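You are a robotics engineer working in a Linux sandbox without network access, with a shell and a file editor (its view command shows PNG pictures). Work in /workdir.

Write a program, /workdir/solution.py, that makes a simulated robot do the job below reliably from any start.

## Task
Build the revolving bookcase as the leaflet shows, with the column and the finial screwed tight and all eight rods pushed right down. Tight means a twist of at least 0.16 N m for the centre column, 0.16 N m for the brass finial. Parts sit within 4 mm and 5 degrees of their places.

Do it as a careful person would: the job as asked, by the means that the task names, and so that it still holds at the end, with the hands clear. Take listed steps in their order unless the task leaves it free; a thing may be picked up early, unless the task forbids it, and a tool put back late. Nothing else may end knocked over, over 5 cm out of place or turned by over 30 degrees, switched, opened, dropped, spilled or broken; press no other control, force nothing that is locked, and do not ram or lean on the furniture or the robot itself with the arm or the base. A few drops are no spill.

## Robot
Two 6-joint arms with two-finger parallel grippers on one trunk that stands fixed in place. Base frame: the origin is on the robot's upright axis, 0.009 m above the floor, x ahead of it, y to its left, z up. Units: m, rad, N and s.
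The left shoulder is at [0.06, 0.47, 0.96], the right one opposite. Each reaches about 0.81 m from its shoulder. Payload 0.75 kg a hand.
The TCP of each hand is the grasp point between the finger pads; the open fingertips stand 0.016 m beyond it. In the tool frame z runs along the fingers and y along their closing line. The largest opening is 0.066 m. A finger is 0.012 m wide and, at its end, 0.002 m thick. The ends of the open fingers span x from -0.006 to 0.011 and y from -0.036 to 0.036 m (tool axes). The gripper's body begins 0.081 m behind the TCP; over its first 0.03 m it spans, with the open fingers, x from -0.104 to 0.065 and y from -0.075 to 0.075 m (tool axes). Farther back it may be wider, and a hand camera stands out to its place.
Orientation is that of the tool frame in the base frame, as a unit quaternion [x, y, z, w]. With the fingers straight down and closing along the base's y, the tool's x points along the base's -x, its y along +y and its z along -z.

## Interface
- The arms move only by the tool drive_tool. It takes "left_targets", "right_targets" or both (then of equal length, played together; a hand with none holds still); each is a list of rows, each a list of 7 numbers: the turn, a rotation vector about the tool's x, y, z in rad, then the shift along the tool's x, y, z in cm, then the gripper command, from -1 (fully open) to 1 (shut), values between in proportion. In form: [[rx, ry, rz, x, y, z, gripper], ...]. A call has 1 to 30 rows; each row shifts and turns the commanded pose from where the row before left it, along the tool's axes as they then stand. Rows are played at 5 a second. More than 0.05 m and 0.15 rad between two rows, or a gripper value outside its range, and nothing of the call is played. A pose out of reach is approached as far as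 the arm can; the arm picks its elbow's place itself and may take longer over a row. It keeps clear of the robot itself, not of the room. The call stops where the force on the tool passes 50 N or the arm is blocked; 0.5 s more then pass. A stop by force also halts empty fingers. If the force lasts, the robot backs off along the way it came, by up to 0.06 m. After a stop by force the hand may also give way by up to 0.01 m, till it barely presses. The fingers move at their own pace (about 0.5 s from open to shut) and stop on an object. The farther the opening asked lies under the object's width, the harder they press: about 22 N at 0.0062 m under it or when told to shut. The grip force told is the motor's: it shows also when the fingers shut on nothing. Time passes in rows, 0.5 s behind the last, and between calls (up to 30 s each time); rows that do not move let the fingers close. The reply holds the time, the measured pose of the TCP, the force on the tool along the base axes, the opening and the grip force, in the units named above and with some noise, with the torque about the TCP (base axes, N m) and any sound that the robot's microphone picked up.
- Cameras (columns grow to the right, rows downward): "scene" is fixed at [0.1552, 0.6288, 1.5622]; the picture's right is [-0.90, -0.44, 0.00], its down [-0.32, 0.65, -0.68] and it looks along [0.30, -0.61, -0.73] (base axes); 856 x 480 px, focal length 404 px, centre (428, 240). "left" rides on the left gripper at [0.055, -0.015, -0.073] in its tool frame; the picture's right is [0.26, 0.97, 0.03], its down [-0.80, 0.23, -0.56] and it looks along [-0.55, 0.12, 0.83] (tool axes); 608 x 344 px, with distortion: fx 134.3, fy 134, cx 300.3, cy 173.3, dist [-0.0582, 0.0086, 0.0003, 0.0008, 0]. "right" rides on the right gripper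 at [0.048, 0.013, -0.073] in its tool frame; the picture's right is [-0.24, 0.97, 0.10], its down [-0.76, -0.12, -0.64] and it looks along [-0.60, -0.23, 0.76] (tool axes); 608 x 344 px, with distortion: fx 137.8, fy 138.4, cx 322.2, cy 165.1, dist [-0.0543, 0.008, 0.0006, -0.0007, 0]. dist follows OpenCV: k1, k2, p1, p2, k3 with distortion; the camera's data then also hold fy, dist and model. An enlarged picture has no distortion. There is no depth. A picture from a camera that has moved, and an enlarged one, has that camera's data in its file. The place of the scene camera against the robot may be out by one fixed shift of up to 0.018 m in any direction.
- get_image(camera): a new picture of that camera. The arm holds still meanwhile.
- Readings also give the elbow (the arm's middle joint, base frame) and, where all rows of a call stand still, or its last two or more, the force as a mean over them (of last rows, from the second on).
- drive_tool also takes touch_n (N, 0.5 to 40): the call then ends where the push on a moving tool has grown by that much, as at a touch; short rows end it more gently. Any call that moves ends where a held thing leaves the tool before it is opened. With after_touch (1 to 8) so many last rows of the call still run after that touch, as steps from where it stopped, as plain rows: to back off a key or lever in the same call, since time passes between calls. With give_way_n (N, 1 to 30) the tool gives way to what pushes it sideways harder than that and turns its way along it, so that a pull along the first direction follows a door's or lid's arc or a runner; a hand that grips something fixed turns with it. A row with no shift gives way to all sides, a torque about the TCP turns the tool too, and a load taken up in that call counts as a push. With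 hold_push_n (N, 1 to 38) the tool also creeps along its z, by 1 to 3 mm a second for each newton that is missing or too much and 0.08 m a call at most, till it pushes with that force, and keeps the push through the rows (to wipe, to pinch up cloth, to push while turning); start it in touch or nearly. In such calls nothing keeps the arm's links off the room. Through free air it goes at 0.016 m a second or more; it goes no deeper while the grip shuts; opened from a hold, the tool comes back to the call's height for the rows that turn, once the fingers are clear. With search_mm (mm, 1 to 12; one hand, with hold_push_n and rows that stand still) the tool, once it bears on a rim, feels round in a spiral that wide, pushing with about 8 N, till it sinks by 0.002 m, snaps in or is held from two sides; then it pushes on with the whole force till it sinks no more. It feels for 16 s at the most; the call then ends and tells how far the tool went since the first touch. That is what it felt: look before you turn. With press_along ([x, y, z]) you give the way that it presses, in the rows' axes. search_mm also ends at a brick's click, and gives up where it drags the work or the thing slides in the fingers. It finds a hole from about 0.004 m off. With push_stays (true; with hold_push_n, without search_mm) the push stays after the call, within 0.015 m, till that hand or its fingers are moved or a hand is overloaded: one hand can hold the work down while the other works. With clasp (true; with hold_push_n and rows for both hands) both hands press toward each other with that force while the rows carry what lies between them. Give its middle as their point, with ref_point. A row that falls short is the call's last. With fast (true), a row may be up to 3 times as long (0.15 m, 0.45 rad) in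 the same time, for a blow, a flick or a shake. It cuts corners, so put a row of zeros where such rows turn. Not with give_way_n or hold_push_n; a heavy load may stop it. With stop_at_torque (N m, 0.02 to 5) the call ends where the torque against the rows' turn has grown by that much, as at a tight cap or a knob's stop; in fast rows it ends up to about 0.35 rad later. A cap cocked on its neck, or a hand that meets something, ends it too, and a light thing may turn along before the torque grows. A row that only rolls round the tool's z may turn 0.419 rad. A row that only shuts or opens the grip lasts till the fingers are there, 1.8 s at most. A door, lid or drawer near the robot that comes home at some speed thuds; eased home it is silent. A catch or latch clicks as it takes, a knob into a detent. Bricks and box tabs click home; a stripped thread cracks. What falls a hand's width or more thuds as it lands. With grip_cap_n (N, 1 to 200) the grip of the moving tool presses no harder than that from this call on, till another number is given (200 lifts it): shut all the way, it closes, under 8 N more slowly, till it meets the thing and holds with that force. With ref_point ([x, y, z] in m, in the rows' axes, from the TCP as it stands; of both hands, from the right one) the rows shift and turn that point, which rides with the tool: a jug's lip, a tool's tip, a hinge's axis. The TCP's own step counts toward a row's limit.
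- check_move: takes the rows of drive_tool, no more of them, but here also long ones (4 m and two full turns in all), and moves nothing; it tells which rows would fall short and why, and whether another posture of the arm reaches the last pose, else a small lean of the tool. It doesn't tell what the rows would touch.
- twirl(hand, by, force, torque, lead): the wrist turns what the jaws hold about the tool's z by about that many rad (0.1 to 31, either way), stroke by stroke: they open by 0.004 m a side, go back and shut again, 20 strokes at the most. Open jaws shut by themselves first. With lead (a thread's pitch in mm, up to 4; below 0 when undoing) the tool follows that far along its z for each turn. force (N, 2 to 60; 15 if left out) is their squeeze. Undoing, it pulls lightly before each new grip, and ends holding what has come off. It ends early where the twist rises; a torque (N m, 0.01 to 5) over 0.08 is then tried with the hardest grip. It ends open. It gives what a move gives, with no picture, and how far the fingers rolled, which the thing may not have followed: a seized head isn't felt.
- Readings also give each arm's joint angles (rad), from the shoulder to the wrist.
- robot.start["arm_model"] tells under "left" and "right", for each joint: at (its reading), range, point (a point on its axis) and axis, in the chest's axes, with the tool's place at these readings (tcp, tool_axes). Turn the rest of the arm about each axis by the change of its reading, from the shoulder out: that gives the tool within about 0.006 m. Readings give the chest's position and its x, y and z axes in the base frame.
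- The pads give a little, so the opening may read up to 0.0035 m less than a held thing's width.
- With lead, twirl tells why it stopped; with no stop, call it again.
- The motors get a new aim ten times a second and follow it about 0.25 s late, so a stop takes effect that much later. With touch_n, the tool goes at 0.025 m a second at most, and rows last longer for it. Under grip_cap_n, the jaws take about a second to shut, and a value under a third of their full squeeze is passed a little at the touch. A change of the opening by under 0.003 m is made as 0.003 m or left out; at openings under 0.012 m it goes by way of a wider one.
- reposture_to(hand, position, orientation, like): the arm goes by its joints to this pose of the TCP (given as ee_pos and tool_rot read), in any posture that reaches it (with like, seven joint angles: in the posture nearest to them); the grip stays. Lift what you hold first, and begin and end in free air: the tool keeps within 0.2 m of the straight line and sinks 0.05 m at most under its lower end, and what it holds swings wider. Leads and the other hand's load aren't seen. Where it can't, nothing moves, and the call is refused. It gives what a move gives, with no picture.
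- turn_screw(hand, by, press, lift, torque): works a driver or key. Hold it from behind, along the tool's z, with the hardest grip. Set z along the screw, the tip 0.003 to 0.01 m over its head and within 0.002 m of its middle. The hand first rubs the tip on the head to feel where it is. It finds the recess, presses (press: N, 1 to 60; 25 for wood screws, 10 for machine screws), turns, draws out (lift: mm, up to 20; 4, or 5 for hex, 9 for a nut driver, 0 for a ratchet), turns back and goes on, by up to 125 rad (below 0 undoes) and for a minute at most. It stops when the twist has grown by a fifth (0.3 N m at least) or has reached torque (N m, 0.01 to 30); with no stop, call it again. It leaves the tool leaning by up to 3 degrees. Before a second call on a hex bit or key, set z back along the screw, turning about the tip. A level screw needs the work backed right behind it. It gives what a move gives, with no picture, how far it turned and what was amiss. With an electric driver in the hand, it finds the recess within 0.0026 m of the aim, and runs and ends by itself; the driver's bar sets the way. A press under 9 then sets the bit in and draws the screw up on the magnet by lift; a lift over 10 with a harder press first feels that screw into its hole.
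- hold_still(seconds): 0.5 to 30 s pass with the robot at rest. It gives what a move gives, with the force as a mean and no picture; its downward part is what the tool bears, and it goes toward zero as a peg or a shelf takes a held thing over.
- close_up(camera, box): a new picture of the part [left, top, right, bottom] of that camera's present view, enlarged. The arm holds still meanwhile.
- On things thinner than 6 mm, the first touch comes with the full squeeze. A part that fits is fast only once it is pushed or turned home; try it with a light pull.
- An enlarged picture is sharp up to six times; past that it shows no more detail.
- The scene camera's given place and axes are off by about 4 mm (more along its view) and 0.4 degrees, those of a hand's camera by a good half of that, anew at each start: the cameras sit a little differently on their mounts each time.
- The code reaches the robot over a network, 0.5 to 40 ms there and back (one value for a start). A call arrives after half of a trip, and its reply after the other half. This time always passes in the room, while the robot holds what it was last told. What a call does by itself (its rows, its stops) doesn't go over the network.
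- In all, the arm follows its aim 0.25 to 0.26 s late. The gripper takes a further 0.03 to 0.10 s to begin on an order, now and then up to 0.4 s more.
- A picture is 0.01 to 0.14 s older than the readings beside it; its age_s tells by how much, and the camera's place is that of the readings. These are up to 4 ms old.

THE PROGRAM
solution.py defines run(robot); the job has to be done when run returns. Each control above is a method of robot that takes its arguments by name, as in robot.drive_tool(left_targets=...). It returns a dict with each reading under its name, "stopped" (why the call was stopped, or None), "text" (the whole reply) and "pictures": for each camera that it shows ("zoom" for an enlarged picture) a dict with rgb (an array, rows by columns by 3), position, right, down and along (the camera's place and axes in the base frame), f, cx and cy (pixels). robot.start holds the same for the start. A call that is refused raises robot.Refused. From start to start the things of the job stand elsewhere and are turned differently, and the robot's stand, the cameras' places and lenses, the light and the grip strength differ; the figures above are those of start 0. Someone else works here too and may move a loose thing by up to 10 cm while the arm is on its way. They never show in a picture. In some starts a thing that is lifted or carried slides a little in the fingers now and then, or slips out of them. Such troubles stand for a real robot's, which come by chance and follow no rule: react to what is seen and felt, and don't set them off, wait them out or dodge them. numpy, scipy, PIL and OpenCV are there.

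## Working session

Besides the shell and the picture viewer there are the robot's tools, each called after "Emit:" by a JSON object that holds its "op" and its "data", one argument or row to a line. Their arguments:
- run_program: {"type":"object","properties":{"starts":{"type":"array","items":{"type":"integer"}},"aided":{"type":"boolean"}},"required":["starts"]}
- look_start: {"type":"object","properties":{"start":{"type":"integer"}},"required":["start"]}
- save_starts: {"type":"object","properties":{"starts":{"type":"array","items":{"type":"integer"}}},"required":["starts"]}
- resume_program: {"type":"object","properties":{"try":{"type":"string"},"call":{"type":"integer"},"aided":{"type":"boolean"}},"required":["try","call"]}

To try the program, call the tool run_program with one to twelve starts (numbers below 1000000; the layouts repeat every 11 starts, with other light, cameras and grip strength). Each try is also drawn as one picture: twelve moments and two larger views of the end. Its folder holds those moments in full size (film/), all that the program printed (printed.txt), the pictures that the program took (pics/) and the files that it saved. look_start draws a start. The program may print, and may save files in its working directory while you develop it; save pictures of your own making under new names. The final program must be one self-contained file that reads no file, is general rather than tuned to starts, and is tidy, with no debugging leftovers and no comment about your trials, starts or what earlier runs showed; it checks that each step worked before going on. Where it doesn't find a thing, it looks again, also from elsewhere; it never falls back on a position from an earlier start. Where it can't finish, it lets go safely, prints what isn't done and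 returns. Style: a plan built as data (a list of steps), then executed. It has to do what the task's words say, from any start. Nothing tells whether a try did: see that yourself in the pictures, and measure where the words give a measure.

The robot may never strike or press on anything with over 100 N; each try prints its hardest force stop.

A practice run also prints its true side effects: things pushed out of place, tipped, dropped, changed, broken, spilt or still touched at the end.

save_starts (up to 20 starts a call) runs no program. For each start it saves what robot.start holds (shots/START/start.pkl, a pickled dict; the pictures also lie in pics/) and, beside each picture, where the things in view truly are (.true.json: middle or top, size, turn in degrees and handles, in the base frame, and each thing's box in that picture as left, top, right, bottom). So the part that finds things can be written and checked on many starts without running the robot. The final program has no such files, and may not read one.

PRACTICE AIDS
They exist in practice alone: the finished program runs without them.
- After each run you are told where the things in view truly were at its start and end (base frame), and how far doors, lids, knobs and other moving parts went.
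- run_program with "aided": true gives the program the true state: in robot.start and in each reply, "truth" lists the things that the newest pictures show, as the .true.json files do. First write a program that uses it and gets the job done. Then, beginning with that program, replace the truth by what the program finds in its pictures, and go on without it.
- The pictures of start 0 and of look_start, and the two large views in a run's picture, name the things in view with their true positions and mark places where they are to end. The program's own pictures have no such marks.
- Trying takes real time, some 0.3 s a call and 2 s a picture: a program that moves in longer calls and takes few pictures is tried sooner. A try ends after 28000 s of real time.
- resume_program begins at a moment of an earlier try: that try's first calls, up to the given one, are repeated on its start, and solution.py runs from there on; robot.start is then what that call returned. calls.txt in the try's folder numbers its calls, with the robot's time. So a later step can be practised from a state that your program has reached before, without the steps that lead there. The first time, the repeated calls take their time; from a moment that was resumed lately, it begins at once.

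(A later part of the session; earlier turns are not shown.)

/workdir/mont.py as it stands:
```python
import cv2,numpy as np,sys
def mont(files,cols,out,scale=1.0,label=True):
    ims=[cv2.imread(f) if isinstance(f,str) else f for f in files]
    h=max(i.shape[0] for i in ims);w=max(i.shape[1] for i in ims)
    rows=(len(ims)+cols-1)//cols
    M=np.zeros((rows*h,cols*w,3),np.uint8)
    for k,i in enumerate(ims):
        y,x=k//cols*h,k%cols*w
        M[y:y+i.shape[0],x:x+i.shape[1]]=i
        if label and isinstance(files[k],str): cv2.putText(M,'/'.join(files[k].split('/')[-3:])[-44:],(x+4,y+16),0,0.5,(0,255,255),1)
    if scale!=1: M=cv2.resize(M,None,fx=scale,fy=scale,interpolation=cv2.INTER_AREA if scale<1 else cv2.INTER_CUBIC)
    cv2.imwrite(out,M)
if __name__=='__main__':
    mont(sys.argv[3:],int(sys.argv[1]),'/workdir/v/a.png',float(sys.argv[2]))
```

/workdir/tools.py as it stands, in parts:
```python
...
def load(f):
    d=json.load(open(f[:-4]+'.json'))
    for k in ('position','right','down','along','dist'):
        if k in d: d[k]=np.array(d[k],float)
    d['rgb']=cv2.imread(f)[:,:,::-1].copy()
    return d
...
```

```bash
cd /workdir && cat src/c_vision.py src/d_kin.py dev.py
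```

```text
# ---------------------------------------------------------------- pictures and edges

def ramp(value, zero, one):
    return np.clip((value - zero) / (one - zero), 0, 1)


def tones(rgb):
    """Log brightness, redness (red over green) and yellowness (green over blue)."""
    logs = np.log(rgb + np.float32(8))
    return np.log(rgb.mean(-1) + np.float32(8)), logs[..., 0] - logs[..., 1], logs[..., 1] - logs[..., 2]


def likeness(material, bright, red, yellow):
    """How well tones suit a material, from 0 to 1."""
    if material == RED:
        return ramp(red, 0.1, 0.24) * ramp(red - 0.8 * yellow, -0.06, 0.08)
    if material == OAK:
        return ramp(red + yellow, 0.25, 0.5) * ramp(red - yellow, 0.2, 0.04)
    if material == BRASS:
        return ramp(yellow, 0.22, 0.5) * ramp(yellow - red, 0.08, 0.3)
    if material == PINE:
        return ramp(red + yellow, 0.15, 0.32) * ramp(red - yellow, 0.12, 0.0)
    if material == IRON:
        return ramp(red, 0.12, 0.04) * ramp(yellow, 0.35, 0.2)
    return ramp(np.abs(red) + np.abs(yellow), 0.6, 0.3)


def colour_cast(rgb):
    """The gains that make the picture's greyish parts grey."""
    pixels = cv2.resize(rgb, None, fx=0.25, fy=0.25, interpolation=cv2.INTER_AREA).reshape(-1, 3).astype(np.float32)
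    bright, red, yellow = tones(pixels)
    usable = (bright > np.log(40)) & (bright < np.log(190))
    centre = np.zeros(2)
    for width in (0.25, 0.15, 0.1, 0.07):
        near = usable & (np.hypot(red - centre[0], yellow - centre[1]) < width)
        if near.sum() > 50:
            centre = np.array([np.median(red[near]), np.median(yellow[near])])
    return np.exp([-centre[0], 0, centre[1]]).astype(np.float32)


class View:
    """An undistorted picture and the estimated pose of its camera."""

    def __init__(self, picture, camera):
        self.rgb = cv2.GaussianBlur(picture["rgb"].astype(np.float32), (0, 0), 0.7) * camera.gains
        self.f, self.centre = float(picture["f"]), np.array([picture["cx"], picture["cy"]], float) - 0.5
        self.size = np.array(self.rgb.shape[1::-1])
        self.frame, self.camera = camera.frame, camera
        self.blurred = {1: self.rgb}

    def project(self, points):
        local = apply(inverse(self.frame), points)
        return self.f * local[..., :2] / np.maximum(local[..., 2:], 1e-3) + self.centre

    def rays(self, pixels):
        flat = (np.asarray(pixels, float) - self.centre) / self.f
        return unit(np.concatenate([flat, np.ones_like(flat[..., :1])], -1) @ self.frame[:3, :3].T)

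    def on_level(self, pixels, height):
        rays = self.rays(pixels)
        return self.frame[:3, 3] + rays * (height - self.frame[2, 3]) / np.minimum(rays[..., 2:], -1e-3)

    def shows(self, pixels, margin=2):
        return ((pixels > margin) & (pixels < self.size - 1 - margin)).all(-1)

    def sample(self, pixels, coarse=1):
        if coarse not in self.blurred:
            self.blurred[coarse] = cv2.GaussianBlur(self.rgb, (0, 0), 0.55 * coarse)
        grid = pixels.reshape(len(pixels), -1, 2).astype(np.float32)
        out = cv2.remap(self.blurred[coarse], grid, None, cv2.INTER_LINEAR, borderMode=cv2.BORDER_REPLICATE)
        return out.reshape(*pixels.shape[:-1], 3)


def cast_rays(eye, rays, bodies):
    """The distance and the material at which each ray first meets one of the bodies."""
    reach, material = np.full(len(rays), np.inf), np.full(len(rays), -1)
    for body in bodies:
        local_eye, local_rays = body.local(eye), rays @ body.frame[:3, :3] / (body.size * MM)
        for shape in body.shapes:
            distance, found = shape.hit(local_eye, local_rays)
            material = np.where(distance < reach, found, material)
            reach = np.minimum(reach, distance)
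    return reach, material


class Edges:
    """The edges of a body that a view should show, and how well the picture bears them out nearby."""

    def __init__(self, view, body, others, spacing=6.0):
        eye = view.frame[:3, 3]
        corners = body.corners()
        distance = max(norm(corners.mean(0) - eye), 0.05)
        step = min(spacing * distance / view.f, np.ptp(corners, axis=0).max() / 12) / MM
        rows = np.concatenate([np.zeros((0, 11))] + [r for shape in body.shapes for r in shape.edges(body.local(eye), step)])
        rows = rows[view.shows(view.project(body.at(rows[:, :3])), 4)]
        points = body.at(rows[:, :3])
        pixels = view.project(points)
        along = unit(view.project(body.at(rows[:, :3] + 0.1 * rows[:, 3:6])) - pixels)
        across = along[:, ::-1] * [1, -1]
        outward = view.project(body.at(rows[:, :3] + 0.1 * rows[:, 6:9])) - pixels
        across *= np.where((across * outward).sum(1) < 0, -1, 1)[:, None]
        depth = np.linalg.norm(points - eye, axis=1)
        beside = view.rays(pixels + 2 * across)
        own, behind = cast_rays(eye, beside, [body])
        foreign, backdrop = cast_rays(eye, beside, others)
        front = np.minimum(cast_rays(eye, unit(points - eye), [body])[0] + 4 * MM,
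                           cast_rays(eye, view.rays(pixels - 2 * across), others)[0])
        backdrop = np.where(own < foreign, behind, backdrop)
        kind = np.where((rows[:, 9] == OUTLINE) & (backdrop == rows[:, 10]), CREASE, rows[:, 9])
        seen = (front > depth - 2 * MM) & (foreign > depth - 3 * MM - 6 * depth / view.f)
        self.view = view
        self.points, self.pixels, self.across = points[seen], pixels[seen], across[seen]
        self.kind, self.material = kind[seen], rows[seen, 10]

    def __len__(self):
        return len(self.points)

    def jacobian(self, origin):
        """Pixels that each edge moves outward per shift, turn about the origin and growth of the body."""
        local = apply(inverse(self.view.frame), self.points)
        slope = np.c_[self.across, -(self.across * local[:, :2]).sum(1) / local[:, 2]] * self.view.f / local[:, 2:]
        slope, lever = slope @ self.view.frame[:3, :3].T, self.points - origin
        return np.c_[slope, np.cross(lever, slope), (lever * slope).sum(1)]

    def scan(self, reach):
        """Scores every offset, up to reach pixels across each edge, as the edge's true place."""
        coarse = int(np.clip(np.ceil(reach / 28), 1, 6))
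        half = int(np.ceil(reach / coarse))
        offsets = np.arange(-half - 3, half + 4) * coarse
        along = self.across[:, ::-1] * [1, -1]
        line = self.pixels[:, None] + offsets[:, None] * self.across[:, None]
        strips = self.view.sample(line[:, None] + (np.array([-1.5, 0, 1.5]) * coarse)[:, None, None] * along[:, None, None], coarse)
        rgb = strips.mean(1)
        bright, red, yellow = tones(rgb)
        inner, outer, middle = np.s_[:, 1:-5], np.s_[:, 5:-1], np.s_[:, 3:-3]
        darker = bright[inner] - bright[outer]
        tint = np.hypot(red[inner] - red[outer], 0.7 * (yellow[inner] - yellow[outer]))
        change = rgb[:, 2:] - rgb[:, :-2]
        slope = np.linalg.norm(change, axis=-1)
        score = np.zeros_like(darker)
        for material in np.unique(self.material):
            rows = self.material == material
            like = likeness(material, bright[rows], red[rows], yellow[rows])
            kind = self.kind[rows, None]
            shade = darker[rows]
            if material == IRON:
                outline = np.maximum(-shade, 0.4 * shade) * 0.6 + 1.5 * tint[rows]
            elif material == STEEL:
                outline = np.hypot(0.5 * shade, tint[rows])
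            else:
                outline = np.hypot(0.2 * shade, tint[rows]) * (1 - 0.7 * like[outer])
            strength = np.where(kind == OUTLINE, outline, np.where(kind == RIM, 0.4 * np.maximum(shade, 0), 0.4 * np.abs(shade)))
            score[rows] = like[inner] * strength ** 2 / (strength ** 2 + 0.13 ** 2)
        sideways = np.linalg.norm(strips[:, 2] - strips[:, 0], axis=-1)[middle] / 1.5
        score *= ramp(sideways / (slope[:, 2:-2] + 3), 1.0, 0.5) * self.view.shows(line[middle])
        self.offsets, self.score, self.slope, self.coarse = offsets[3:-3], score, slope[:, 1:-1], coarse

    def match(self, width):
        """The best offset within about width pixels for each edge sample, and its score."""
        before, here, after = self.slope[:, :-2], self.slope[:, 1:-1], self.slope[:, 2:]
        score = self.score * ((here >= before) & (here >= after))
        best = (score * np.exp(-0.5 * (self.offsets / width) ** 2)).argmax(1)
        pick = np.arange(len(best)), best
        bend = np.minimum(before[pick] + after[pick] - 2 * here[pick], -1e-6)
        return self.offsets[best] + self.coarse * np.clip(0.5 * (before[pick] - after[pick]) / bend, -0.5, 0.5), score[pick]


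class Fit:
    """Fits a body to a view, within the given covariance of its shift, turn and growth against the camera."""

    def __init__(self, view, body, others, covariance):
        self.view, self.body, self.others = view, body, others
        values, vectors = np.linalg.eigh(covariance)
        self.root = vectors * np.sqrt(np.maximum(values, 1e-14))
        self.guess = np.zeros(7)
        self.information, self.gradient = np.zeros((7, 7)), np.zeros(7)
        self.support, self.count = 0.0, 0
        spread = self.search()
        if spread:
            for width in np.geomspace(max(spread, 2.5), 1.5, 4):
                self.refine(width)
        self.found = self.placed()
        self.surprise = norm(self.guess)

    def placed(self):
        step = self.root @ self.guess
        return Body(self.body.kind, nudged(self.body.frame, step[:6]), self.body.size * (1 + step[6]))

    def search(self):
        """Narrows down the pose by sampling; returns the pixels of doubt that are left, or 0 if nothing shows."""
        edges = Edges(self.view, self.body, self.others, 9.0)
        if len(edges) < 6:
            return 0
        moves = edges.jacobian(self.body.place) @ self.root
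        doubt = np.percentile(np.linalg.norm(moves, axis=1), 90)
        edges.scan(np.clip(3.5 * doubt, 6, 160))
        random = np.random.default_rng(0)
        mean, root = np.zeros(7), 1.3 * np.eye(7)
        for blur in np.geomspace(max(0.5 * doubt, 1.5), max(0.06 * doubt, 1.2), 6) / edges.coarse:
            score = cv2.GaussianBlur(cv2.dilate(edges.score, np.ones((1, int(blur) * 2 + 1))), (int(blur) * 4 + 3, 1), 0.7 * blur)
            trials = mean + random.standard_normal((500, 7)) @ root.T
            index = np.rint((moves @ trials.T - edges.offsets[0]) / edges.coarse).astype(int)
            total = np.take_along_axis(score, index.clip(0, score.shape[1] - 1), 1).mean(0) - 0.004 * (trials ** 2).sum(1)
            best = trials[np.argsort(-total)[:40]]
            mean, root = best[:20].mean(0), np.linalg.cholesky(1.3 * np.cov(best.T) + 1e-6 * np.eye(7))
        self.guess = best[0]
        return max(0.12 * doubt, 2.0)

    def refine(self, width):
        body = self.placed()
        edges = Edges(self.view, body, self.others)
        self.count = len(edges)
        if not self.count:
            self.support = 0.0
            return
        edges.scan(2.5 * width)
        offsets, score = edges.match(width)
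        jacobian = edges.jacobian(body.place)
        moves, step = jacobian @ self.root, np.zeros(7)
        trust = np.where((edges.kind == CREASE) | (edges.material == STEEL), 0.3, 1.0)
        for _ in range(4):
            weight = trust * score / (1 + ((offsets - moves @ step) / (0.6 * width)) ** 2) ** 2
            step = np.linalg.solve(moves.T @ (moves * weight[:, None]) + np.eye(7), moves.T @ (weight * offsets) - self.guess)
        self.guess = self.guess + step
        rest = offsets - moves @ step
        self.information, self.gradient = jacobian.T @ (jacobian * weight[:, None]), jacobian.T @ (weight * rest)
        slack = 1.0 + 0.25 * MM * self.view.f / norm(edges.points.mean(0) - self.view.frame[:3, 3])
        self.support = np.average((np.abs(rest) < slack) * ramp(score, 0.1, 0.35), weights=trust)


# ---------------------------------------------------------------- arm kinematics

UPPER_ARM, FOREARM, HAND_LENGTH, ELBOW_BEND = 0.30585, 0.3, 0.1998, 0.196
POINTING_DOWN = np.diag([-1.0, 1.0, -1.0])
TOOL_AT_ZERO = turn(-EY * np.pi / 2) @ POINTING_DOWN
JOINT_RANGE = np.array([[-2.4, -1.2, 0.42, -2.6, 0.3, -2.9], [2.4, 1.17, 2.6, 2.6, 2.14, 2.9]])


def rotations(axis, angles):
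    """Rotation matrices about the x, y or z axis (0, 1, 2) for an array of angles."""
    out = np.zeros(np.shape(angles) + (3, 3))
    i, j = (axis + 1) % 3, (axis + 2) % 3
    out[..., axis, axis] = 1
    out[..., i, i] = out[..., j, j] = np.cos(angles)
    out[..., j, i] = np.sin(angles)
    out[..., i, j] = -np.sin(angles)
    return out


def attitude(towards, lean=0.0, roll=0.0):
    """Tool axes with the fingers pointing down, leaned towards a bearing and then rolled."""
    return rotations(2, towards) @ rotations(1, -np.asarray(lean)) @ POINTING_DOWN @ rotations(2, roll)


class Linkage(Node):
    """An arm's geometry. Its corrections are six joint offsets and a shift and turn of its base."""

    def __init__(self, shoulder):
        super().__init__(np.eye(4))
        self.base, self.zero, self.joints = pose(shoulder), np.zeros(6), np.zeros(6)

    def chain(self, joints):
        """Elbows, joint axes and tool poses for an array of joint readings."""
        q = np.moveaxis(joints + self.zero, -1, 0)
        waist = self.base[:3, :3] @ rotations(2, q[0])
        fore = waist @ rotations(1, q[1] + q[2] - np.pi / 2)
        hand = fore @ rotations(0, q[3]) @ rotations(1, q[4])
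        elbow = self.base[:3, 3] + UPPER_ARM * (waist @ rotations(1, q[1] + ELBOW_BEND))[..., 2]
        tool = np.zeros(q.shape[1:] + (4, 4))
        tool[..., :3, :3] = hand @ rotations(0, q[5]) @ TOOL_AT_ZERO
        tool[..., :3, 3] = elbow + FOREARM * fore[..., 0] + HAND_LENGTH * hand[..., 0]
        tool[..., 3, 3] = 1
        return elbow, np.stack([waist[..., 2], waist[..., 1], waist[..., 1], fore[..., 0], hand[..., 1], hand[..., 0]], -2), tool

    def forward(self, joints):
        return self.chain(joints)[2]

    def solve(self, tool):
        """Joint readings for an array of tool poses; not a number where out of reach."""
        tool = inverse(self.base) @ tool
        x, y, z = np.moveaxis(tool[..., :3, 3] - HAND_LENGTH * tool[..., :3, 2], -1, 0)
        square = x * x + y * y + z * z
        with np.errstate(invalid="ignore"):
            lift = np.arccos((UPPER_ARM ** 2 + square - FOREARM ** 2) / (2 * UPPER_ARM * np.sqrt(square)))
            elbow = np.pi + ELBOW_BEND - np.arccos((UPPER_ARM ** 2 + FOREARM ** 2 - square) / (2 * UPPER_ARM * FOREARM))
        waist, shoulder = np.arctan2(y, x), np.arctan2(np.hypot(x, y), z) - lift - ELBOW_BEND
        fore = rotations(2, waist) @ rotations(1, shoulder + elbow - np.pi / 2)
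        m = np.swapaxes(fore, -1, -2) @ tool[..., :3, :3] @ TOOL_AT_ZERO.T
        return np.stack([waist, shoulder, elbow, np.arctan2(m[..., 1, 0], -m[..., 2, 0]),
                         np.arccos(np.clip(m[..., 0, 0], -1, 1)), np.arctan2(m[..., 0, 1], m[..., 0, 2])], -1) - self.zero

    def jacobian(self, joints, point):
        elbow, axes, tool = self.chain(joints)
        pivots = np.array([self.base[:3, 3]] * 2 + [elbow] + [apply(tool, -HAND_LENGTH * EZ)] * 3)
        return np.vstack([np.cross(axes, point - pivots).T, axes.T])

    def read(self, joints):
        self.joints, self.offset = joints, self.forward(joints)

    def motions(self, point):
        return np.hstack([self.jacobian(self.joints, point), twists(self.base, point)])

    def correct(self, step):
        self.zero = self.zero + step[:6]
        self.base = self.base @ pose(step[6:9], turn(step[9:]))
        self.read(self.joints)
import glob,sys,pickle,time,json
exec(''.join(open(f).read() for f in sorted(glob.glob('/workdir/src/*.py'))),globals())
np.set_printoptions(precision=3,suppress=True,linewidth=200)
from mont import mont
def picframe(p):
    U,_,V=np.linalg.svd(np.array([p['right'],p['down'],p['along']]).T)
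    return pose(p['position'],U@V)
def draw(view,bodies,others=(),k=1,spacing=4):
    im=cv2.resize(np.clip(view.rgb,0,255).astype(np.uint8)[:,:,::-1],None,fx=k,fy=k,interpolation=cv2.INTER_CUBIC).copy()
    for b in bodies:
        e=Edges(view,b,[o for o in list(bodies)+list(others) if o is not b],spacing)
        for p,kd in zip(e.pixels,e.kind):
            cv2.circle(im,tuple(np.round(((p+0.5)*k-0.5)*16).astype(int)),14,[(0,255,0),(255,255,0),(255,0,255)][int(kd)],-1,cv2.LINE_AA,4)
    return im
```

```bash
cd /workdir && cat t4.py && cat t5.py && cat exp/base1.py && cat mont.py show_truth.py
```

```text
from dev import *
class Rig:
  def __init__(s,start):
    s.B=B=Belief();s.arms={}
    st=pickle.load(open(f'/workdir/shots/{start}/start.pkl','rb'))
    for h,y in (('left',0.47),('right',-0.47)):
        m=st['arm_model'][h];U,_,V=np.linalg.svd(np.array(m['tool_axes']).T)
        T=pose(st[h+'_ee_pos'],U@V);mount=inverse(T)@picframe(st['pictures'][h])
        ideal=Linkage([0.06,y,0.96]);L=B.add(Linkage([0.06,y,0.96]),np.r_[0.015,0.012,0.012,0.04,0.03,0.04,spread(5,[0.3,0.3,0])])
        slack=B.add(Node(np.eye(4),L),spread(0.2,0.05))
        cam=B.add(Node(mount,slack),spread(2.5,0.3));cam.gains=colour_cast(st['pictures'][h]['rgb'])
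        s.arms[h]=(ideal,L,slack,cam,mount)
    s.scene=B.add(Node(picframe(st['pictures']['scene'])),spread(10,0.4));s.scene.gains=colour_cast(st['pictures']['scene']['rgb'])
    s.table=B.add(Node(pose([0,0,0.738])),spread([0,0,8],0))
  def view(s,h,pic):
    if h=='scene': return View(pic,s.scene)
    ideal,L,slack,cam,mount=s.arms[h]
    L.read(ideal.solve(picframe(pic)@inverse(mount)));slack.offset=np.eye(4);s.B.reset(slack,spread(0.2,0.05))
    return View(pic,cam)
  def obs(s,v,b,others=(),th=0.5):
    f=Fit(v,b,others,s.B.sighting(b,v.camera)[1])
    f.inn=gap(f.found.frame,b.frame)/([MM]*3+[DEG]*3)
    if f.support>th: s.B.absorb(f)
    return f
  def body(s,kind,F,sig=None):
    b=Body(kind,F,s.B.size);s.B.put(b,s.table,F,spread([5,5,0],[0,0,2]) if sig is None else sig,pose(F[:3,3]));return b
def calibrated(start,verbose=False,n=70):
    r=Rig(start);D=pickle.load(open(f'/workdir/runs/005_start{start}/sweep.pkl','rb'))
    r.bs={n:r.body(k,upright([*D['T'][n]['centre'][:2],0.738],D['T'][n]['yaw']*DEG)) for n,k in (('grooved shelf','shelf'),('top board','top'))}
    for nm,p in D['sc'].items():
        f=r.obs(r.view('scene',p),r.bs[nm])
        if verbose: print(nm,f.support,f.inn)
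    inn=[];r.fits=[]
    for i in range(n):
      for o in (D['out'][i],D['out'][70+i]):
        f=r.obs(r.view(o['h'],o['pic']),r.bs[o['name']]);inn.append(np.r_[f.inn,f.surprise,f.support]);r.fits.append((o,f))
        if verbose and i<4: print(i,o['h'],'%.2f %.1f'%(f.support,f.surprise),f.inn,'size %.4f z %.4f'%(r.B.size,r.table.place[2]))
    if verbose:
        print('late innov',np.sqrt(np.mean(np.array(inn[40:])**2,0)),'size',r.B.size*220,r.table.place[2],D['T']['grooved shelf'])
        for b in r.bs.values(): print(b.place*1000,b.yaw/DEG)
        for h,(ideal,L,slack,cam,mount) in r.arms.items(): print(h,L.zero*1000,gap(L.base,ideal.base)*1000,gap(cam.offset,mount)*1000)
    return r
if __name__=='__main__':
  for s in (8,0,9):
    t=time.time();calibrated(s,True);print(time.time()-t)
from t4 import *
from scipy.spatial import cKDTree
def mk(kind,p):
    g=type('P',(),p)
    if kind=='foot': return [Turned((0,0,IRON),(g.R,0,IRON),(g.R,g.h1,IRON),(g.r2,g.h2,IRON),(g.rc,g.h3,IRON),(g.rc,g.h4,IRON),(g.rs,g.h4,STEEL),(g.rs,g.h5,STEEL),(g.rt,g.h6,STEEL),(g.rt,g.h7-1,STEEL),(g.rt-1,g.h7,STEEL),(0,g.h7,STEEL))]
    if kind=='ring': return [Turned((g.rh,0,BRASS),(g.R-1,0,BRASS),(g.R,1,BRASS),(g.R,g.h-1,BRASS),(g.R-1,g.h,BRASS),(g.rh,g.h,HOLLOW),(g.rh,0,HOLLOW))]
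    if kind=='finial': return [Turned((0,0,BRASS),(g.R,0,BRASS),(g.R,g.h1,BRASS),(g.r1,g.h1+0.2,BRASS),(g.r2,g.h2,BRASS),(g.r3,g.h3,BRASS),(g.r4,g.h4,BRASS),(0,g.h4,BRASS))]
    if kind=='column': return [Turned((g.rh,12,HOLLOW),(g.rh,0,RED),(g.R,0,RED),(g.R,g.h1,RED),(g.r2,g.h2,RED),(g.r3,g.h3,RED),(g.r4,g.h4,RED),(g.r5,g.h5,RED),(g.r5,g.h6,RED),(g.rs,g.h6,STEEL),(g.rs,g.h7,STEEL),(g.rt,g.h8,STEEL),(g.rt,g.h9-1,STEEL),(g.rt-1,g.h9,STEEL),(0,g.h9,STEEL))]
    if kind=='rod': return [Turned((0,0,BRASS),(g.r,0,BRASS),(g.r,g.h1,BRASS),(g.R,g.h1,BRASS),(g.R,g.h2,BRASS),(g.r3,g.h3,BRASS),(0,g.h4,BRASS))]
    if kind=='partition': return [Block([-g.a,-g.b,0],[g.a,g.b,g.h],OAK)]
    if kind in('rack','stand'): return [Block([-g.a,-g.b,0],[g.a,g.b,g.h],PINE)]
    if kind=='shelf': return [Block([-110,-110,0],[110,110,g.t],RED,g.bev),Recesses(g.hz,g.hr,g.gz),Turned((g.R,g.t,RED),(g.R,g.h-1,RED),(g.R-1,g.h,RED),(g.rh,g.h,HOLLOW),(g.rh,g.t,HOLLOW))]
    if kind=='top': return [Block([-110,-110,0],[110,110,g.t],RED,g.bev),Recesses(g.hz,g.hr),Turned((g.R,g.t,RED),(g.R,g.h-1,RED),(g.R-1,g.h,RED),(g.rh,g.h,HOLLOW),(g.rh,g.t,HOLLOW))]
def shapefit(kind,p,items,free,widths=(12,8,6,4,3,2,2)):
    """items: (view, body, others); free: list of world twists free per body"""
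    keys=list(p);bodies=list({id(b):b for v,b,o in items}.values());nf=len(free)
    def setp(p):
        if 'hx' in p:
            ROD_HOLES[:]=[apply(q,h) for q in QUARTERS for h in ([p['hx'],p['hy'],0],[p['hx'],p['hx'],0])]
        if 'gx' in p: GROOVES[:]=[q@pose([p['gx'],p['gy'],0]) for q in QUARTERS]
        for b in bodies: b.shapes=mk(kind,p)
        SHAPES[kind]=mk(kind,p)
    for w in widths:
        A=[];y=[];W=[]
        for v,b,o in items:
            setp(p);e=Edges(v,b,o,4)
            if len(e)<3: continue
            e.scan(2.5*w);off,sc=e.match(w);J=np.zeros((len(e),len(keys)+nf*len(bodies)))
            def dist():
                d=Edges(v,b,o,2)
                i=cKDTree(np.c_[d.points/MM,d.across*3]).query(np.c_[e.points/MM,e.across*3])[1]
                return ((d.pixels[i]-e.pixels)*unit(e.across+d.across[i])).sum(1)
            d0=dist();pxmm=v.f*MM/np.linalg.norm(e.points-v.frame[:3,3],axis=1)
            for k,key in enumerate(keys):
                setp({**p,key:p[key]+0.3});J[:,k]=np.clip((dist()-d0)/0.3,-2.5*pxmm,2.5*pxmm)
            k=len(keys)+nf*bodies.index(b);J[:,k:k+nf]=e.jacobian(b.place)[:,:6]@np.array(free).T
            A.append(J);y.append(off);W.append(sc)
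        A,y,W=map(np.concatenate,(A,y,W));x=np.zeros(A.shape[1])
        for it in range(5):
            ww=W/(1+((y-A@x)/(0.6*w))**2)**2;H=A.T@(A*ww[:,None]);x=np.linalg.solve(H+np.eye(len(x))*w,A.T@(ww*y))
        p={k:p[k]+x[i] for i,k in enumerate(keys)}
        for i,b in enumerate(bodies): b.offset=nudged(b.frame,x[len(keys)+nf*i:][:nf]@np.array(free))
    setp(p);print(kind,{k:round(float(v),1) for k,v in p.items()},bodies[0].place*1000,'rms %.2f'%np.sqrt(np.average((y-A@x)**2,weights=ww)))
    return p
I6=np.eye(6);XY=[I6[0]*MM,I6[1]*MM];XYA=XY+[I6[5]*0.01]
if __name__=='__main__':
  r=calibrated(8);Z=r.table.place[2];S=r.B.size
  out,log=pickle.load(open('runs/007_start8/out.pkl','rb'))
  V=[r.view(o['h'],o['pic']) for o in out]
  ims=[]
  def go(kind,p,frames,vs,free,others=(),show=(),**k):
    SHAPES[kind]=mk(kind,p);bs=[Body(kind,F,S) for F in frames]
    p=shapefit(kind,p,[(V[i],b,[o for o in list(others)+bs if o is not b]) for i in vs for b in bs],free,**k)
    ims.extend(draw(V[i],bs+list(others),k=608/V[i].size[0]) for i in show);return bs
  go('foot',dict(R=80,h1=9,r2=55,h2=16,rc=22,h3=20,h4=25,rs=6,h5=76,h6=78,rt=4,h7=89),[pose([0.535,-0.031,Z])],[1,26,24,12,13],XY,show=[26,1])
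  go('finial',dict(R=15,h1=14,r1=12.5,r2=4.5,h2=20,r3=8,h3=27,r4=2,h4=37),[pose([0.266,-0.101,Z])],[2,27,28,17,18],XY,show=[28,2])
  d=unit([0.118,-0.119,0])
  go('column',dict(rh=4.5,R=20,h1=15,r2=15.5,h2=23,r3=17,h3=60,r4=15,h4=97,r5=19,h5=103,h6=125,rs=6,h7=153,h8=155,rt=4,h9=165),[pose([0.305,0.117,Z+0.0195],swing(EZ,d))],[3,24,25,30],XYA+[I6[2]*MM],show=[24,3,25])
  rack=go('rack',dict(a=140,b=40,h=25),[upright([0.548,0.295,Z],-88*DEG)],[5,22,23,31],XYA,widths=(20,15,12,8,6,4,3,2,2))
  ps=go('partition',dict(a=60,b=4,h=161),[upright([x,y,Z+0.006],-88*DEG) for x,y in ((0.523,0.365),(0.571,0.366),(0.527,0.225),(0.575,0.226))],[5,22,23,31],XYA+[I6[4]*0.005],others=rack,show=[5,22],widths=(5,4,3,2,2))
  print([rack[0].local(b.place) for b in ps],[tilt(b.frame)/DEG for b in ps])
  stand=go('stand',dict(a=100,b=42,h=40),[upright([0.536,-0.301,Z],-77*DEG)],[4,8,9,26],XYA,widths=(20,15,12,8,6,4,3,2,2))
  rods=go('rod',dict(r=3,h1=173,R=7,h2=184,r3=5,h3=187.5,h4=189),[stand[0].seat(pose([x,y,6])) for x in (-75,-25,25,75) for y in (-23,23)],[4,8,9,10,11],XY+[I6[3]*0.005,I6[4]*0.005],others=stand,show=[4,9,10],widths=(8,6,5,4,3,2,2))
  print([stand[0].local(b.place) for b in rods],np.array([tilt(b.frame)/DEG for b in rods]))
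  mont(ims,3,'v/a.png')
  for kind,name,p in (('shelf','grooved shelf',dict(t=17,bev=1,hz=15.5,hr=4,gz=16,R=19,h=40,rh=6.4,hx=98.7,hy=57.3,gx=44.5,gy=25.5)),('top','top board',dict(t=10,bev=1,hz=8.5,hr=3.4,R=19,h=28,rh=6.4,hx=98.7,hy=57.3))):
    fs=[f for o,f in r.fits[30:] if o['name']==name and f.support>0.75][:40]
    b=r.bs[name]
    shapefit(kind,p,[(f.view,Body(kind,b.frame,S),[]) for f in fs],[I6[i]*0.0001 for i in range(3)],widths=(2,2,1.5))
import numpy as np, cv2, time, pickle
from scipy.spatial.transform import Rotation as Rot
np.set_printoptions(precision=4,suppress=True,linewidth=200)
def rv(v): return cv2.Rodrigues(np.asarray(v,float))[0]
def lg(R): return Rot.from_matrix(R).as_rotvec()
def Rx(a): return rv([a,0,0])
def Ry(a): return rv([0,a,0])
def Rz(a): return rv([0,0,a])
DOWN=np.diag([-1.,1,-1]); R0=Ry(-np.pi/2)@DOWN
UP,FORE,HAND,BEND=0.30585,0.3,0.1998,0.196
def att(heading,lean=0,roll=0): return Rz(heading)@Ry(-lean)@DOWN@Rz(roll)
class Arm:
    def __init__(s,robot,h):
        s.r=robot;s.h=h;s.sg=-1 if h=='left' else 1;s.S=np.array([0.06,-0.47*s.sg,0.96]);s.take(robot.start);s.cp=s.p.copy();s.cR=s.R.copy();s.g=-1
        p=robot.start['pictures'][h];s.cam=p;s.camp=s.R.T@(p['position']-s.p);s.camR=s.R.T@np.array([p['right'],p['down'],p['along']]).T
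    def take(s,r):
        s.last=r;h=s.h
        s.p=np.array(r[h+'_ee_pos']);s.R=Rot.from_quat(r[h+'_tool_rot']).as_matrix();s.q=np.array(r[h+'_joint angles'])[[0,1,3,4,5,6]]*[s.sg,1,1,s.sg,1,s.sg];s.f=np.array(r[h+'_ft_force']);s.w=r[h+'_gripper_width'];s.tq=np.array(r[h+'_wrist_torque'])
    def fk(s,q):
        A=Rz(q[0]);F=A@Ry(q[1]+q[2]-np.pi/2);R=F@Rx(q[3])@Ry(q[4])@Rx(q[5])@R0
        return s.S+A@Ry(q[1]+BEND)@[0,0,UP]+F[:,0]*FORE+R[:,2]*HAND,R
    def ik(s,p,R):
        w=p-R[:,2]*HAND-s.S;a=np.arctan2(w[1],w[0]);d=np.linalg.norm(w)
        if d>UP+FORE-0.004: return None
        q2=np.arctan2(np.hypot(w[0],w[1]),w[2])-np.arccos((UP**2+d*d-FORE**2)/(2*UP*d))-BEND
        q4=np.pi-np.arccos((UP**2+FORE**2-d*d)/(2*UP*FORE))+BEND
        M=(Rz(a)@Ry(q2+q4-np.pi/2)).T@R@R0.T
        return np.array([a,q2,q4,np.arctan2(M[1,0],-M[2,0]),np.arccos(np.clip(M[0,0],-1,1)),np.arctan2(M[0,1],M[0,2])])
    def play(s,poses,quiet=False,**k):
        rows=[]
        for p,R in poses:
            rows.append([float(x) for x in (*lg(s.cR.T@R),*(100*s.cR.T@(p-s.cp)),s.g)]);s.cp=np.array(p,float);s.cR=R
        for i in range(0,len(rows),30):
            r=s.r.drive_tool(**{s.h+'_targets':rows[i:i+30]},**k);s.take(r)
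            if r['stopped']: break
        if not quiet or r['stopped']: print(s.h,'t',r['time'],'p',s.p,'err',np.round(1000*(s.p-s.cp),1),np.round(np.degrees(lg(s.R@s.cR.T)),1),'f',s.f,'tq',s.tq,'w',s.w,r[s.h+'_grasp_force'],r['stopped'] or '',extra(r))
        return r
    def go(s,p,R=None,step=0.04,n=1,**k):
        R=s.cR if R is None else R;p=np.array(p,float)
        w=lg(s.cR.T@R);d=p-s.cp
        n=max(n,int(np.ceil(max(np.linalg.norm(d)/step,np.linalg.norm(w)/0.14))))
        return s.play([(s.cp+d*i/n,s.cR@rv(w*i/n)) for i in range(1,n+1)],**k)
    def rel(s,d,**k): return s.go(s.cp+d,**k)
    def grip(s,g,n=2,**k): s.g=g;return s.go(s.cp,n=n,**k)
    def goj(s,p,R,**k):
        a=s.ik(s.cp,s.cR);b=s.ik(np.array(p,float),R)
        for n in range(1,200):
            P=[s.fk(a+(b-a)*i/n) for i in range(n+1)]
            if all(np.linalg.norm(u[0]-v[0])<0.045 and np.linalg.norm(lg(u[1].T@v[1]))<0.145 for u,v in zip(P,P[1:])): break
        return s.play(P[1:],**k)
    def zoom(s,X,rad):
        c=s.camR.T@(s.R.T@(np.array(X)-s.p)-s.camp);p=s.cam
        x=c[:2]/c[2];r2=x@x;x=x*(1+p['dist'][0]*r2+p['dist'][1]*r2*r2)
        u,v=x*p['f']+[p['cx'],p['cy']];h=max(28,p['f']*rad/c[2])
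        b=[max(0,u-h),max(0,v-h),min(608,u+h),min(344,v+h)]
        if b[2]-b[0]<10 or b[3]-b[1]<10: b=[0,0,608,344]
        return s.r.close_up(camera=s.h,box=[int(x) for x in b])['pictures']['zoom']
    def img(s): return s.r.get_image(camera=s.h)
def extra(r):
    std=('ee_pos','tool_rot','ft_force','mean force','wrist_torque','gripper_width','grasp_force','joint angles','_elbow','chest','joints allow','time:')
    return [l for l in r['text'].split('\n') if not any(k in l for k in std)] or ''
def szoom(robot,X,rad):
    p=robot.start['pictures']['scene'];c=np.array([p['right'],p['down'],p['along']])@(np.array(X)-p['position'])
    u,v=c[:2]/c[2]*p['f']+[p['cx'],p['cy']];h=p['f']*rad/c[2]
    return robot.close_up(camera='scene',box=[int(x) for x in (max(0,u-h),max(0,v-h),min(856,u+h),min(480,v+h))])['pictures']['zoom']
import cv2,numpy as np,sys
def mont(files,cols,out,scale=1.0,label=True):
    ims=[cv2.imread(f) if isinstance(f,str) else f for f in files]
    h=max(i.shape[0] for i in ims);w=max(i.shape[1] for i in ims)
    rows=(len(ims)+cols-1)//cols
    M=np.zeros((rows*h,cols*w,3),np.uint8)
    for k,i in enumerate(ims):
        y,x=k//cols*h,k%cols*w
        M[y:y+i.shape[0],x:x+i.shape[1]]=i
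        if label and isinstance(files[k],str): cv2.putText(M,'/'.join(files[k].split('/')[-3:])[-44:],(x+4,y+16),0,0.5,(0,255,255),1)
    if scale!=1: M=cv2.resize(M,None,fx=scale,fy=scale,interpolation=cv2.INTER_AREA if scale<1 else cv2.INTER_CUBIC)
    cv2.imwrite(out,M)
if __name__=='__main__':
    mont(sys.argv[3:],int(sys.argv[1]),'/workdir/v/a.png',float(sys.argv[2]))
import json,glob,pickle
for s in range(20):
    seen={}
    for f in glob.glob(f'shots/{s}/pics/*.true.json'):
        for t in json.load(open(f))['things']:
            t.pop('box',None)
            seen[(t['name'],tuple(t.get('centre',t.get('top',[]))))]=t
    print('---',s)
    nr=0;npn=0
    for k in sorted(seen):
        t=seen[k]
        if t['name']=='gallery rod':
            nr+=1
            if nr>1: continue
        if t['name']=='partition':
            npn+=1
            if npn>1: continue
        print(' ',*t.values())
```

View /workdir/start0/pics/000_scene.png

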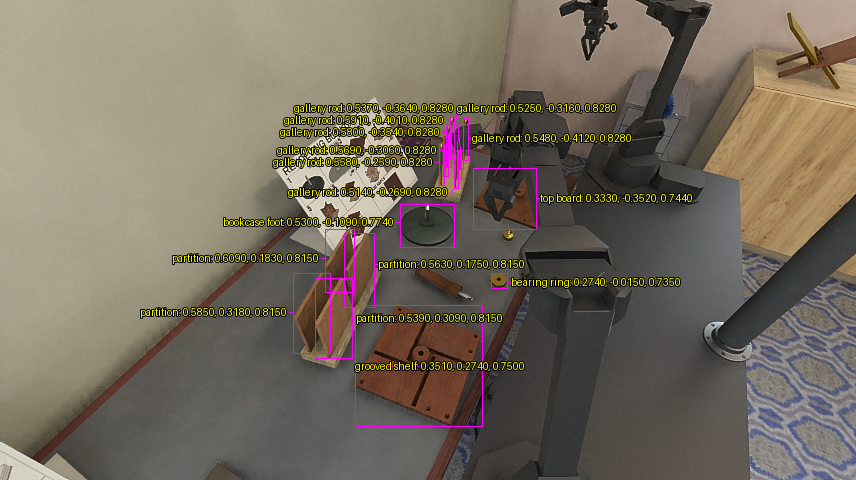

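```bash
cd /workdir && sed -n '/^def run/,$p' solution.py && cat > t6.py <<'E'
from dev import *
out,log=pickle.load(open('runs/007_start8/out.pkl','rb'))
print(len(log),log[0])
E
python3 t6.py; python3 -c "import matplotlib; print(matplotlib.__version__)"
```

```text
def run(robot):
    A={h:Arm(robot,h) for h in ('left','right')};L=A['left'];R=A['right']
    out=[]
    def shot(a,name,X,rad):
        z=a.zoom(X,rad);out.append(dict(h=a.h,name=name,pic=z,p=a.p,R=a.R,q=a.q));cv2.imwrite(f'z{len(out)-1:02d}_{name}.png',z['rgb'][:,:,::-1])
    def sshot(name,X,rad):
        z=szoom(robot,X,rad);out.append(dict(h='scene',name=name,pic=z));cv2.imwrite(f'z{len(out)-1:02d}_s{name}.png',z['rgb'][:,:,::-1])
    def look(a,p,X,up=0.45):
        p=np.array(p);d=np.array(X)-p;hd=np.arctan2(d[1],d[0])
        best=min(np.arange(0,1.5,0.02),key=lambda l:abs((lambda c:c[1]/max(c[2],1e-3))(a.camR.T@(att(hd,l).T@d-a.camp))+up))
        a.goj(p,att(hd,best),quiet=True);a.go(a.cp,n=3)
    park=lambda a:a.goj(a.S+[0.12,-0.3*a.sg,0.15],att(-1.2*a.sg),quiet=True)
    park(L);park(R)
    F=[0.536,-0.03,0.785];FIN=[0.273,-0.105,0.755];RING=[0.336,-0.144,0.745];COL=[0.375,0.08,0.758];ROD=[0.537,-0.30,0.84];PAR=[0.549,0.295,0.82]
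    sshot('all',[0.4,0,0.75],0.9)
    for n,X,r in (('foot',F,0.09),('fin',FIN,0.08),('col',COL,0.09),('rod',ROD,0.16),('par',PAR,0.17),('shelf',[0.346,0.267,0.76],0.13),('top',[0.328,-0.32,0.75],0.15)): sshot(n,X,r)
    look(R,[0.3,-0.3,1.0],ROD);shot(R,'rod',ROD,0.17)
    look(R,[0.36,-0.33,0.9],ROD);shot(R,'rod',ROD,0.15);shot(R,'head',[0.509,-0.282,0.925],0.03);shot(R,'stand',[0.509,-0.282,0.77],0.05)
    look(R,[0.33,-0.22,0.86],F);shot(R,'foot',F,0.07)
    look(R,[0.42,-0.13,0.85],F);shot(R,'foot',F,0.07);shot(R,'foot',[0.536,-0.03,0.815],0.025)
    look(R,[0.36,-0.12,0.86],COL);shot(R,'col',COL,0.07);shot(R,'shelf',[0.346,0.267,0.76],0.09)
    look(R,[0.3,-0.26,0.86],FIN);shot(R,'fin',FIN,0.03);shot(R,'ring',RING,0.03)
    look(R,[0.3,-0.14,0.84],FIN);shot(R,'fin',FIN,0.03);shot(R,'ring',RING,0.03)
    R.rel([0,0,0.2])
    look(R,[0.5,-0.32,1.05],ROD);shot(R,'rod',ROD,0.17)
    park(R)
    look(L,[0.28,0.3,1.0],PAR);shot(L,'par',PAR,0.17)
    look(L,[0.33,0.3,0.88],PAR);shot(L,'par',PAR,0.15)
    look(L,[0.28,0.04,0.9],COL);shot(L,'col',COL,0.09)
    look(L,[0.30,0.27,0.87],COL);shot(L,'col',COL,0.05);shot(L,'foot',F,0.06);shot(L,'fin',FIN,0.03)
    look(L,[0.27,0.1,0.87],FIN);shot(L,'fin',FIN,0.03);shot(L,'top',[0.328,-0.32,0.75],0.08)
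    look(L,[0.37,0.09,0.9],COL);shot(L,'col',COL,0.09)
    L.rel([0,0,0.15])
    look(L,[0.54,0.45,1.04],PAR);shot(L,'par',PAR,0.17)
    log=[]
    for a in (L,R):
      for p in ([0.35,-0.03*a.sg,0.98],[0.35,-0.3*a.sg,0.9]):
        a.goj(p,att(np.arctan2(*(p-a.S)[1::-1])))
        q0=a.ik(a.cp,a.cR)
        for t in list(range(0,7))+list(range(5,-7,-1))+list(range(-5,3)):
            q=q0+t*0.006*np.array([1,1,1,1,1,1])
            r=a.play([a.fk(q)]*2,quiet=True)
            log.append(dict(h=a.h,cmd=q,q=a.ik(a.p,a.R),f=a.f,tq=a.tq))
      a.rel([0,0,0.15]);park(a)
    pickle.dump((out,log),open('out.pkl','wb'))
108 {'h': 'left', 'cmd': array([-0.988,  0.642,  0.878,  0.   ,  1.622, -0.   ]), 'q': array([-0.975,  0.649,  0.848, -0.005,  1.633,  0.01 ]), 'f': array([-2.5,  6.3, -2.7]), 'tq': array([-0.07, -0.07,  0.03])}Traceback (most recent call last):
  File "<string>", line 1, in <module>
    import matplotlib; print(matplotlib.__version__)
    ^^^^^^^^^^^^^^^^^
ModuleNotFoundError: No module named 'matplotlib'
```

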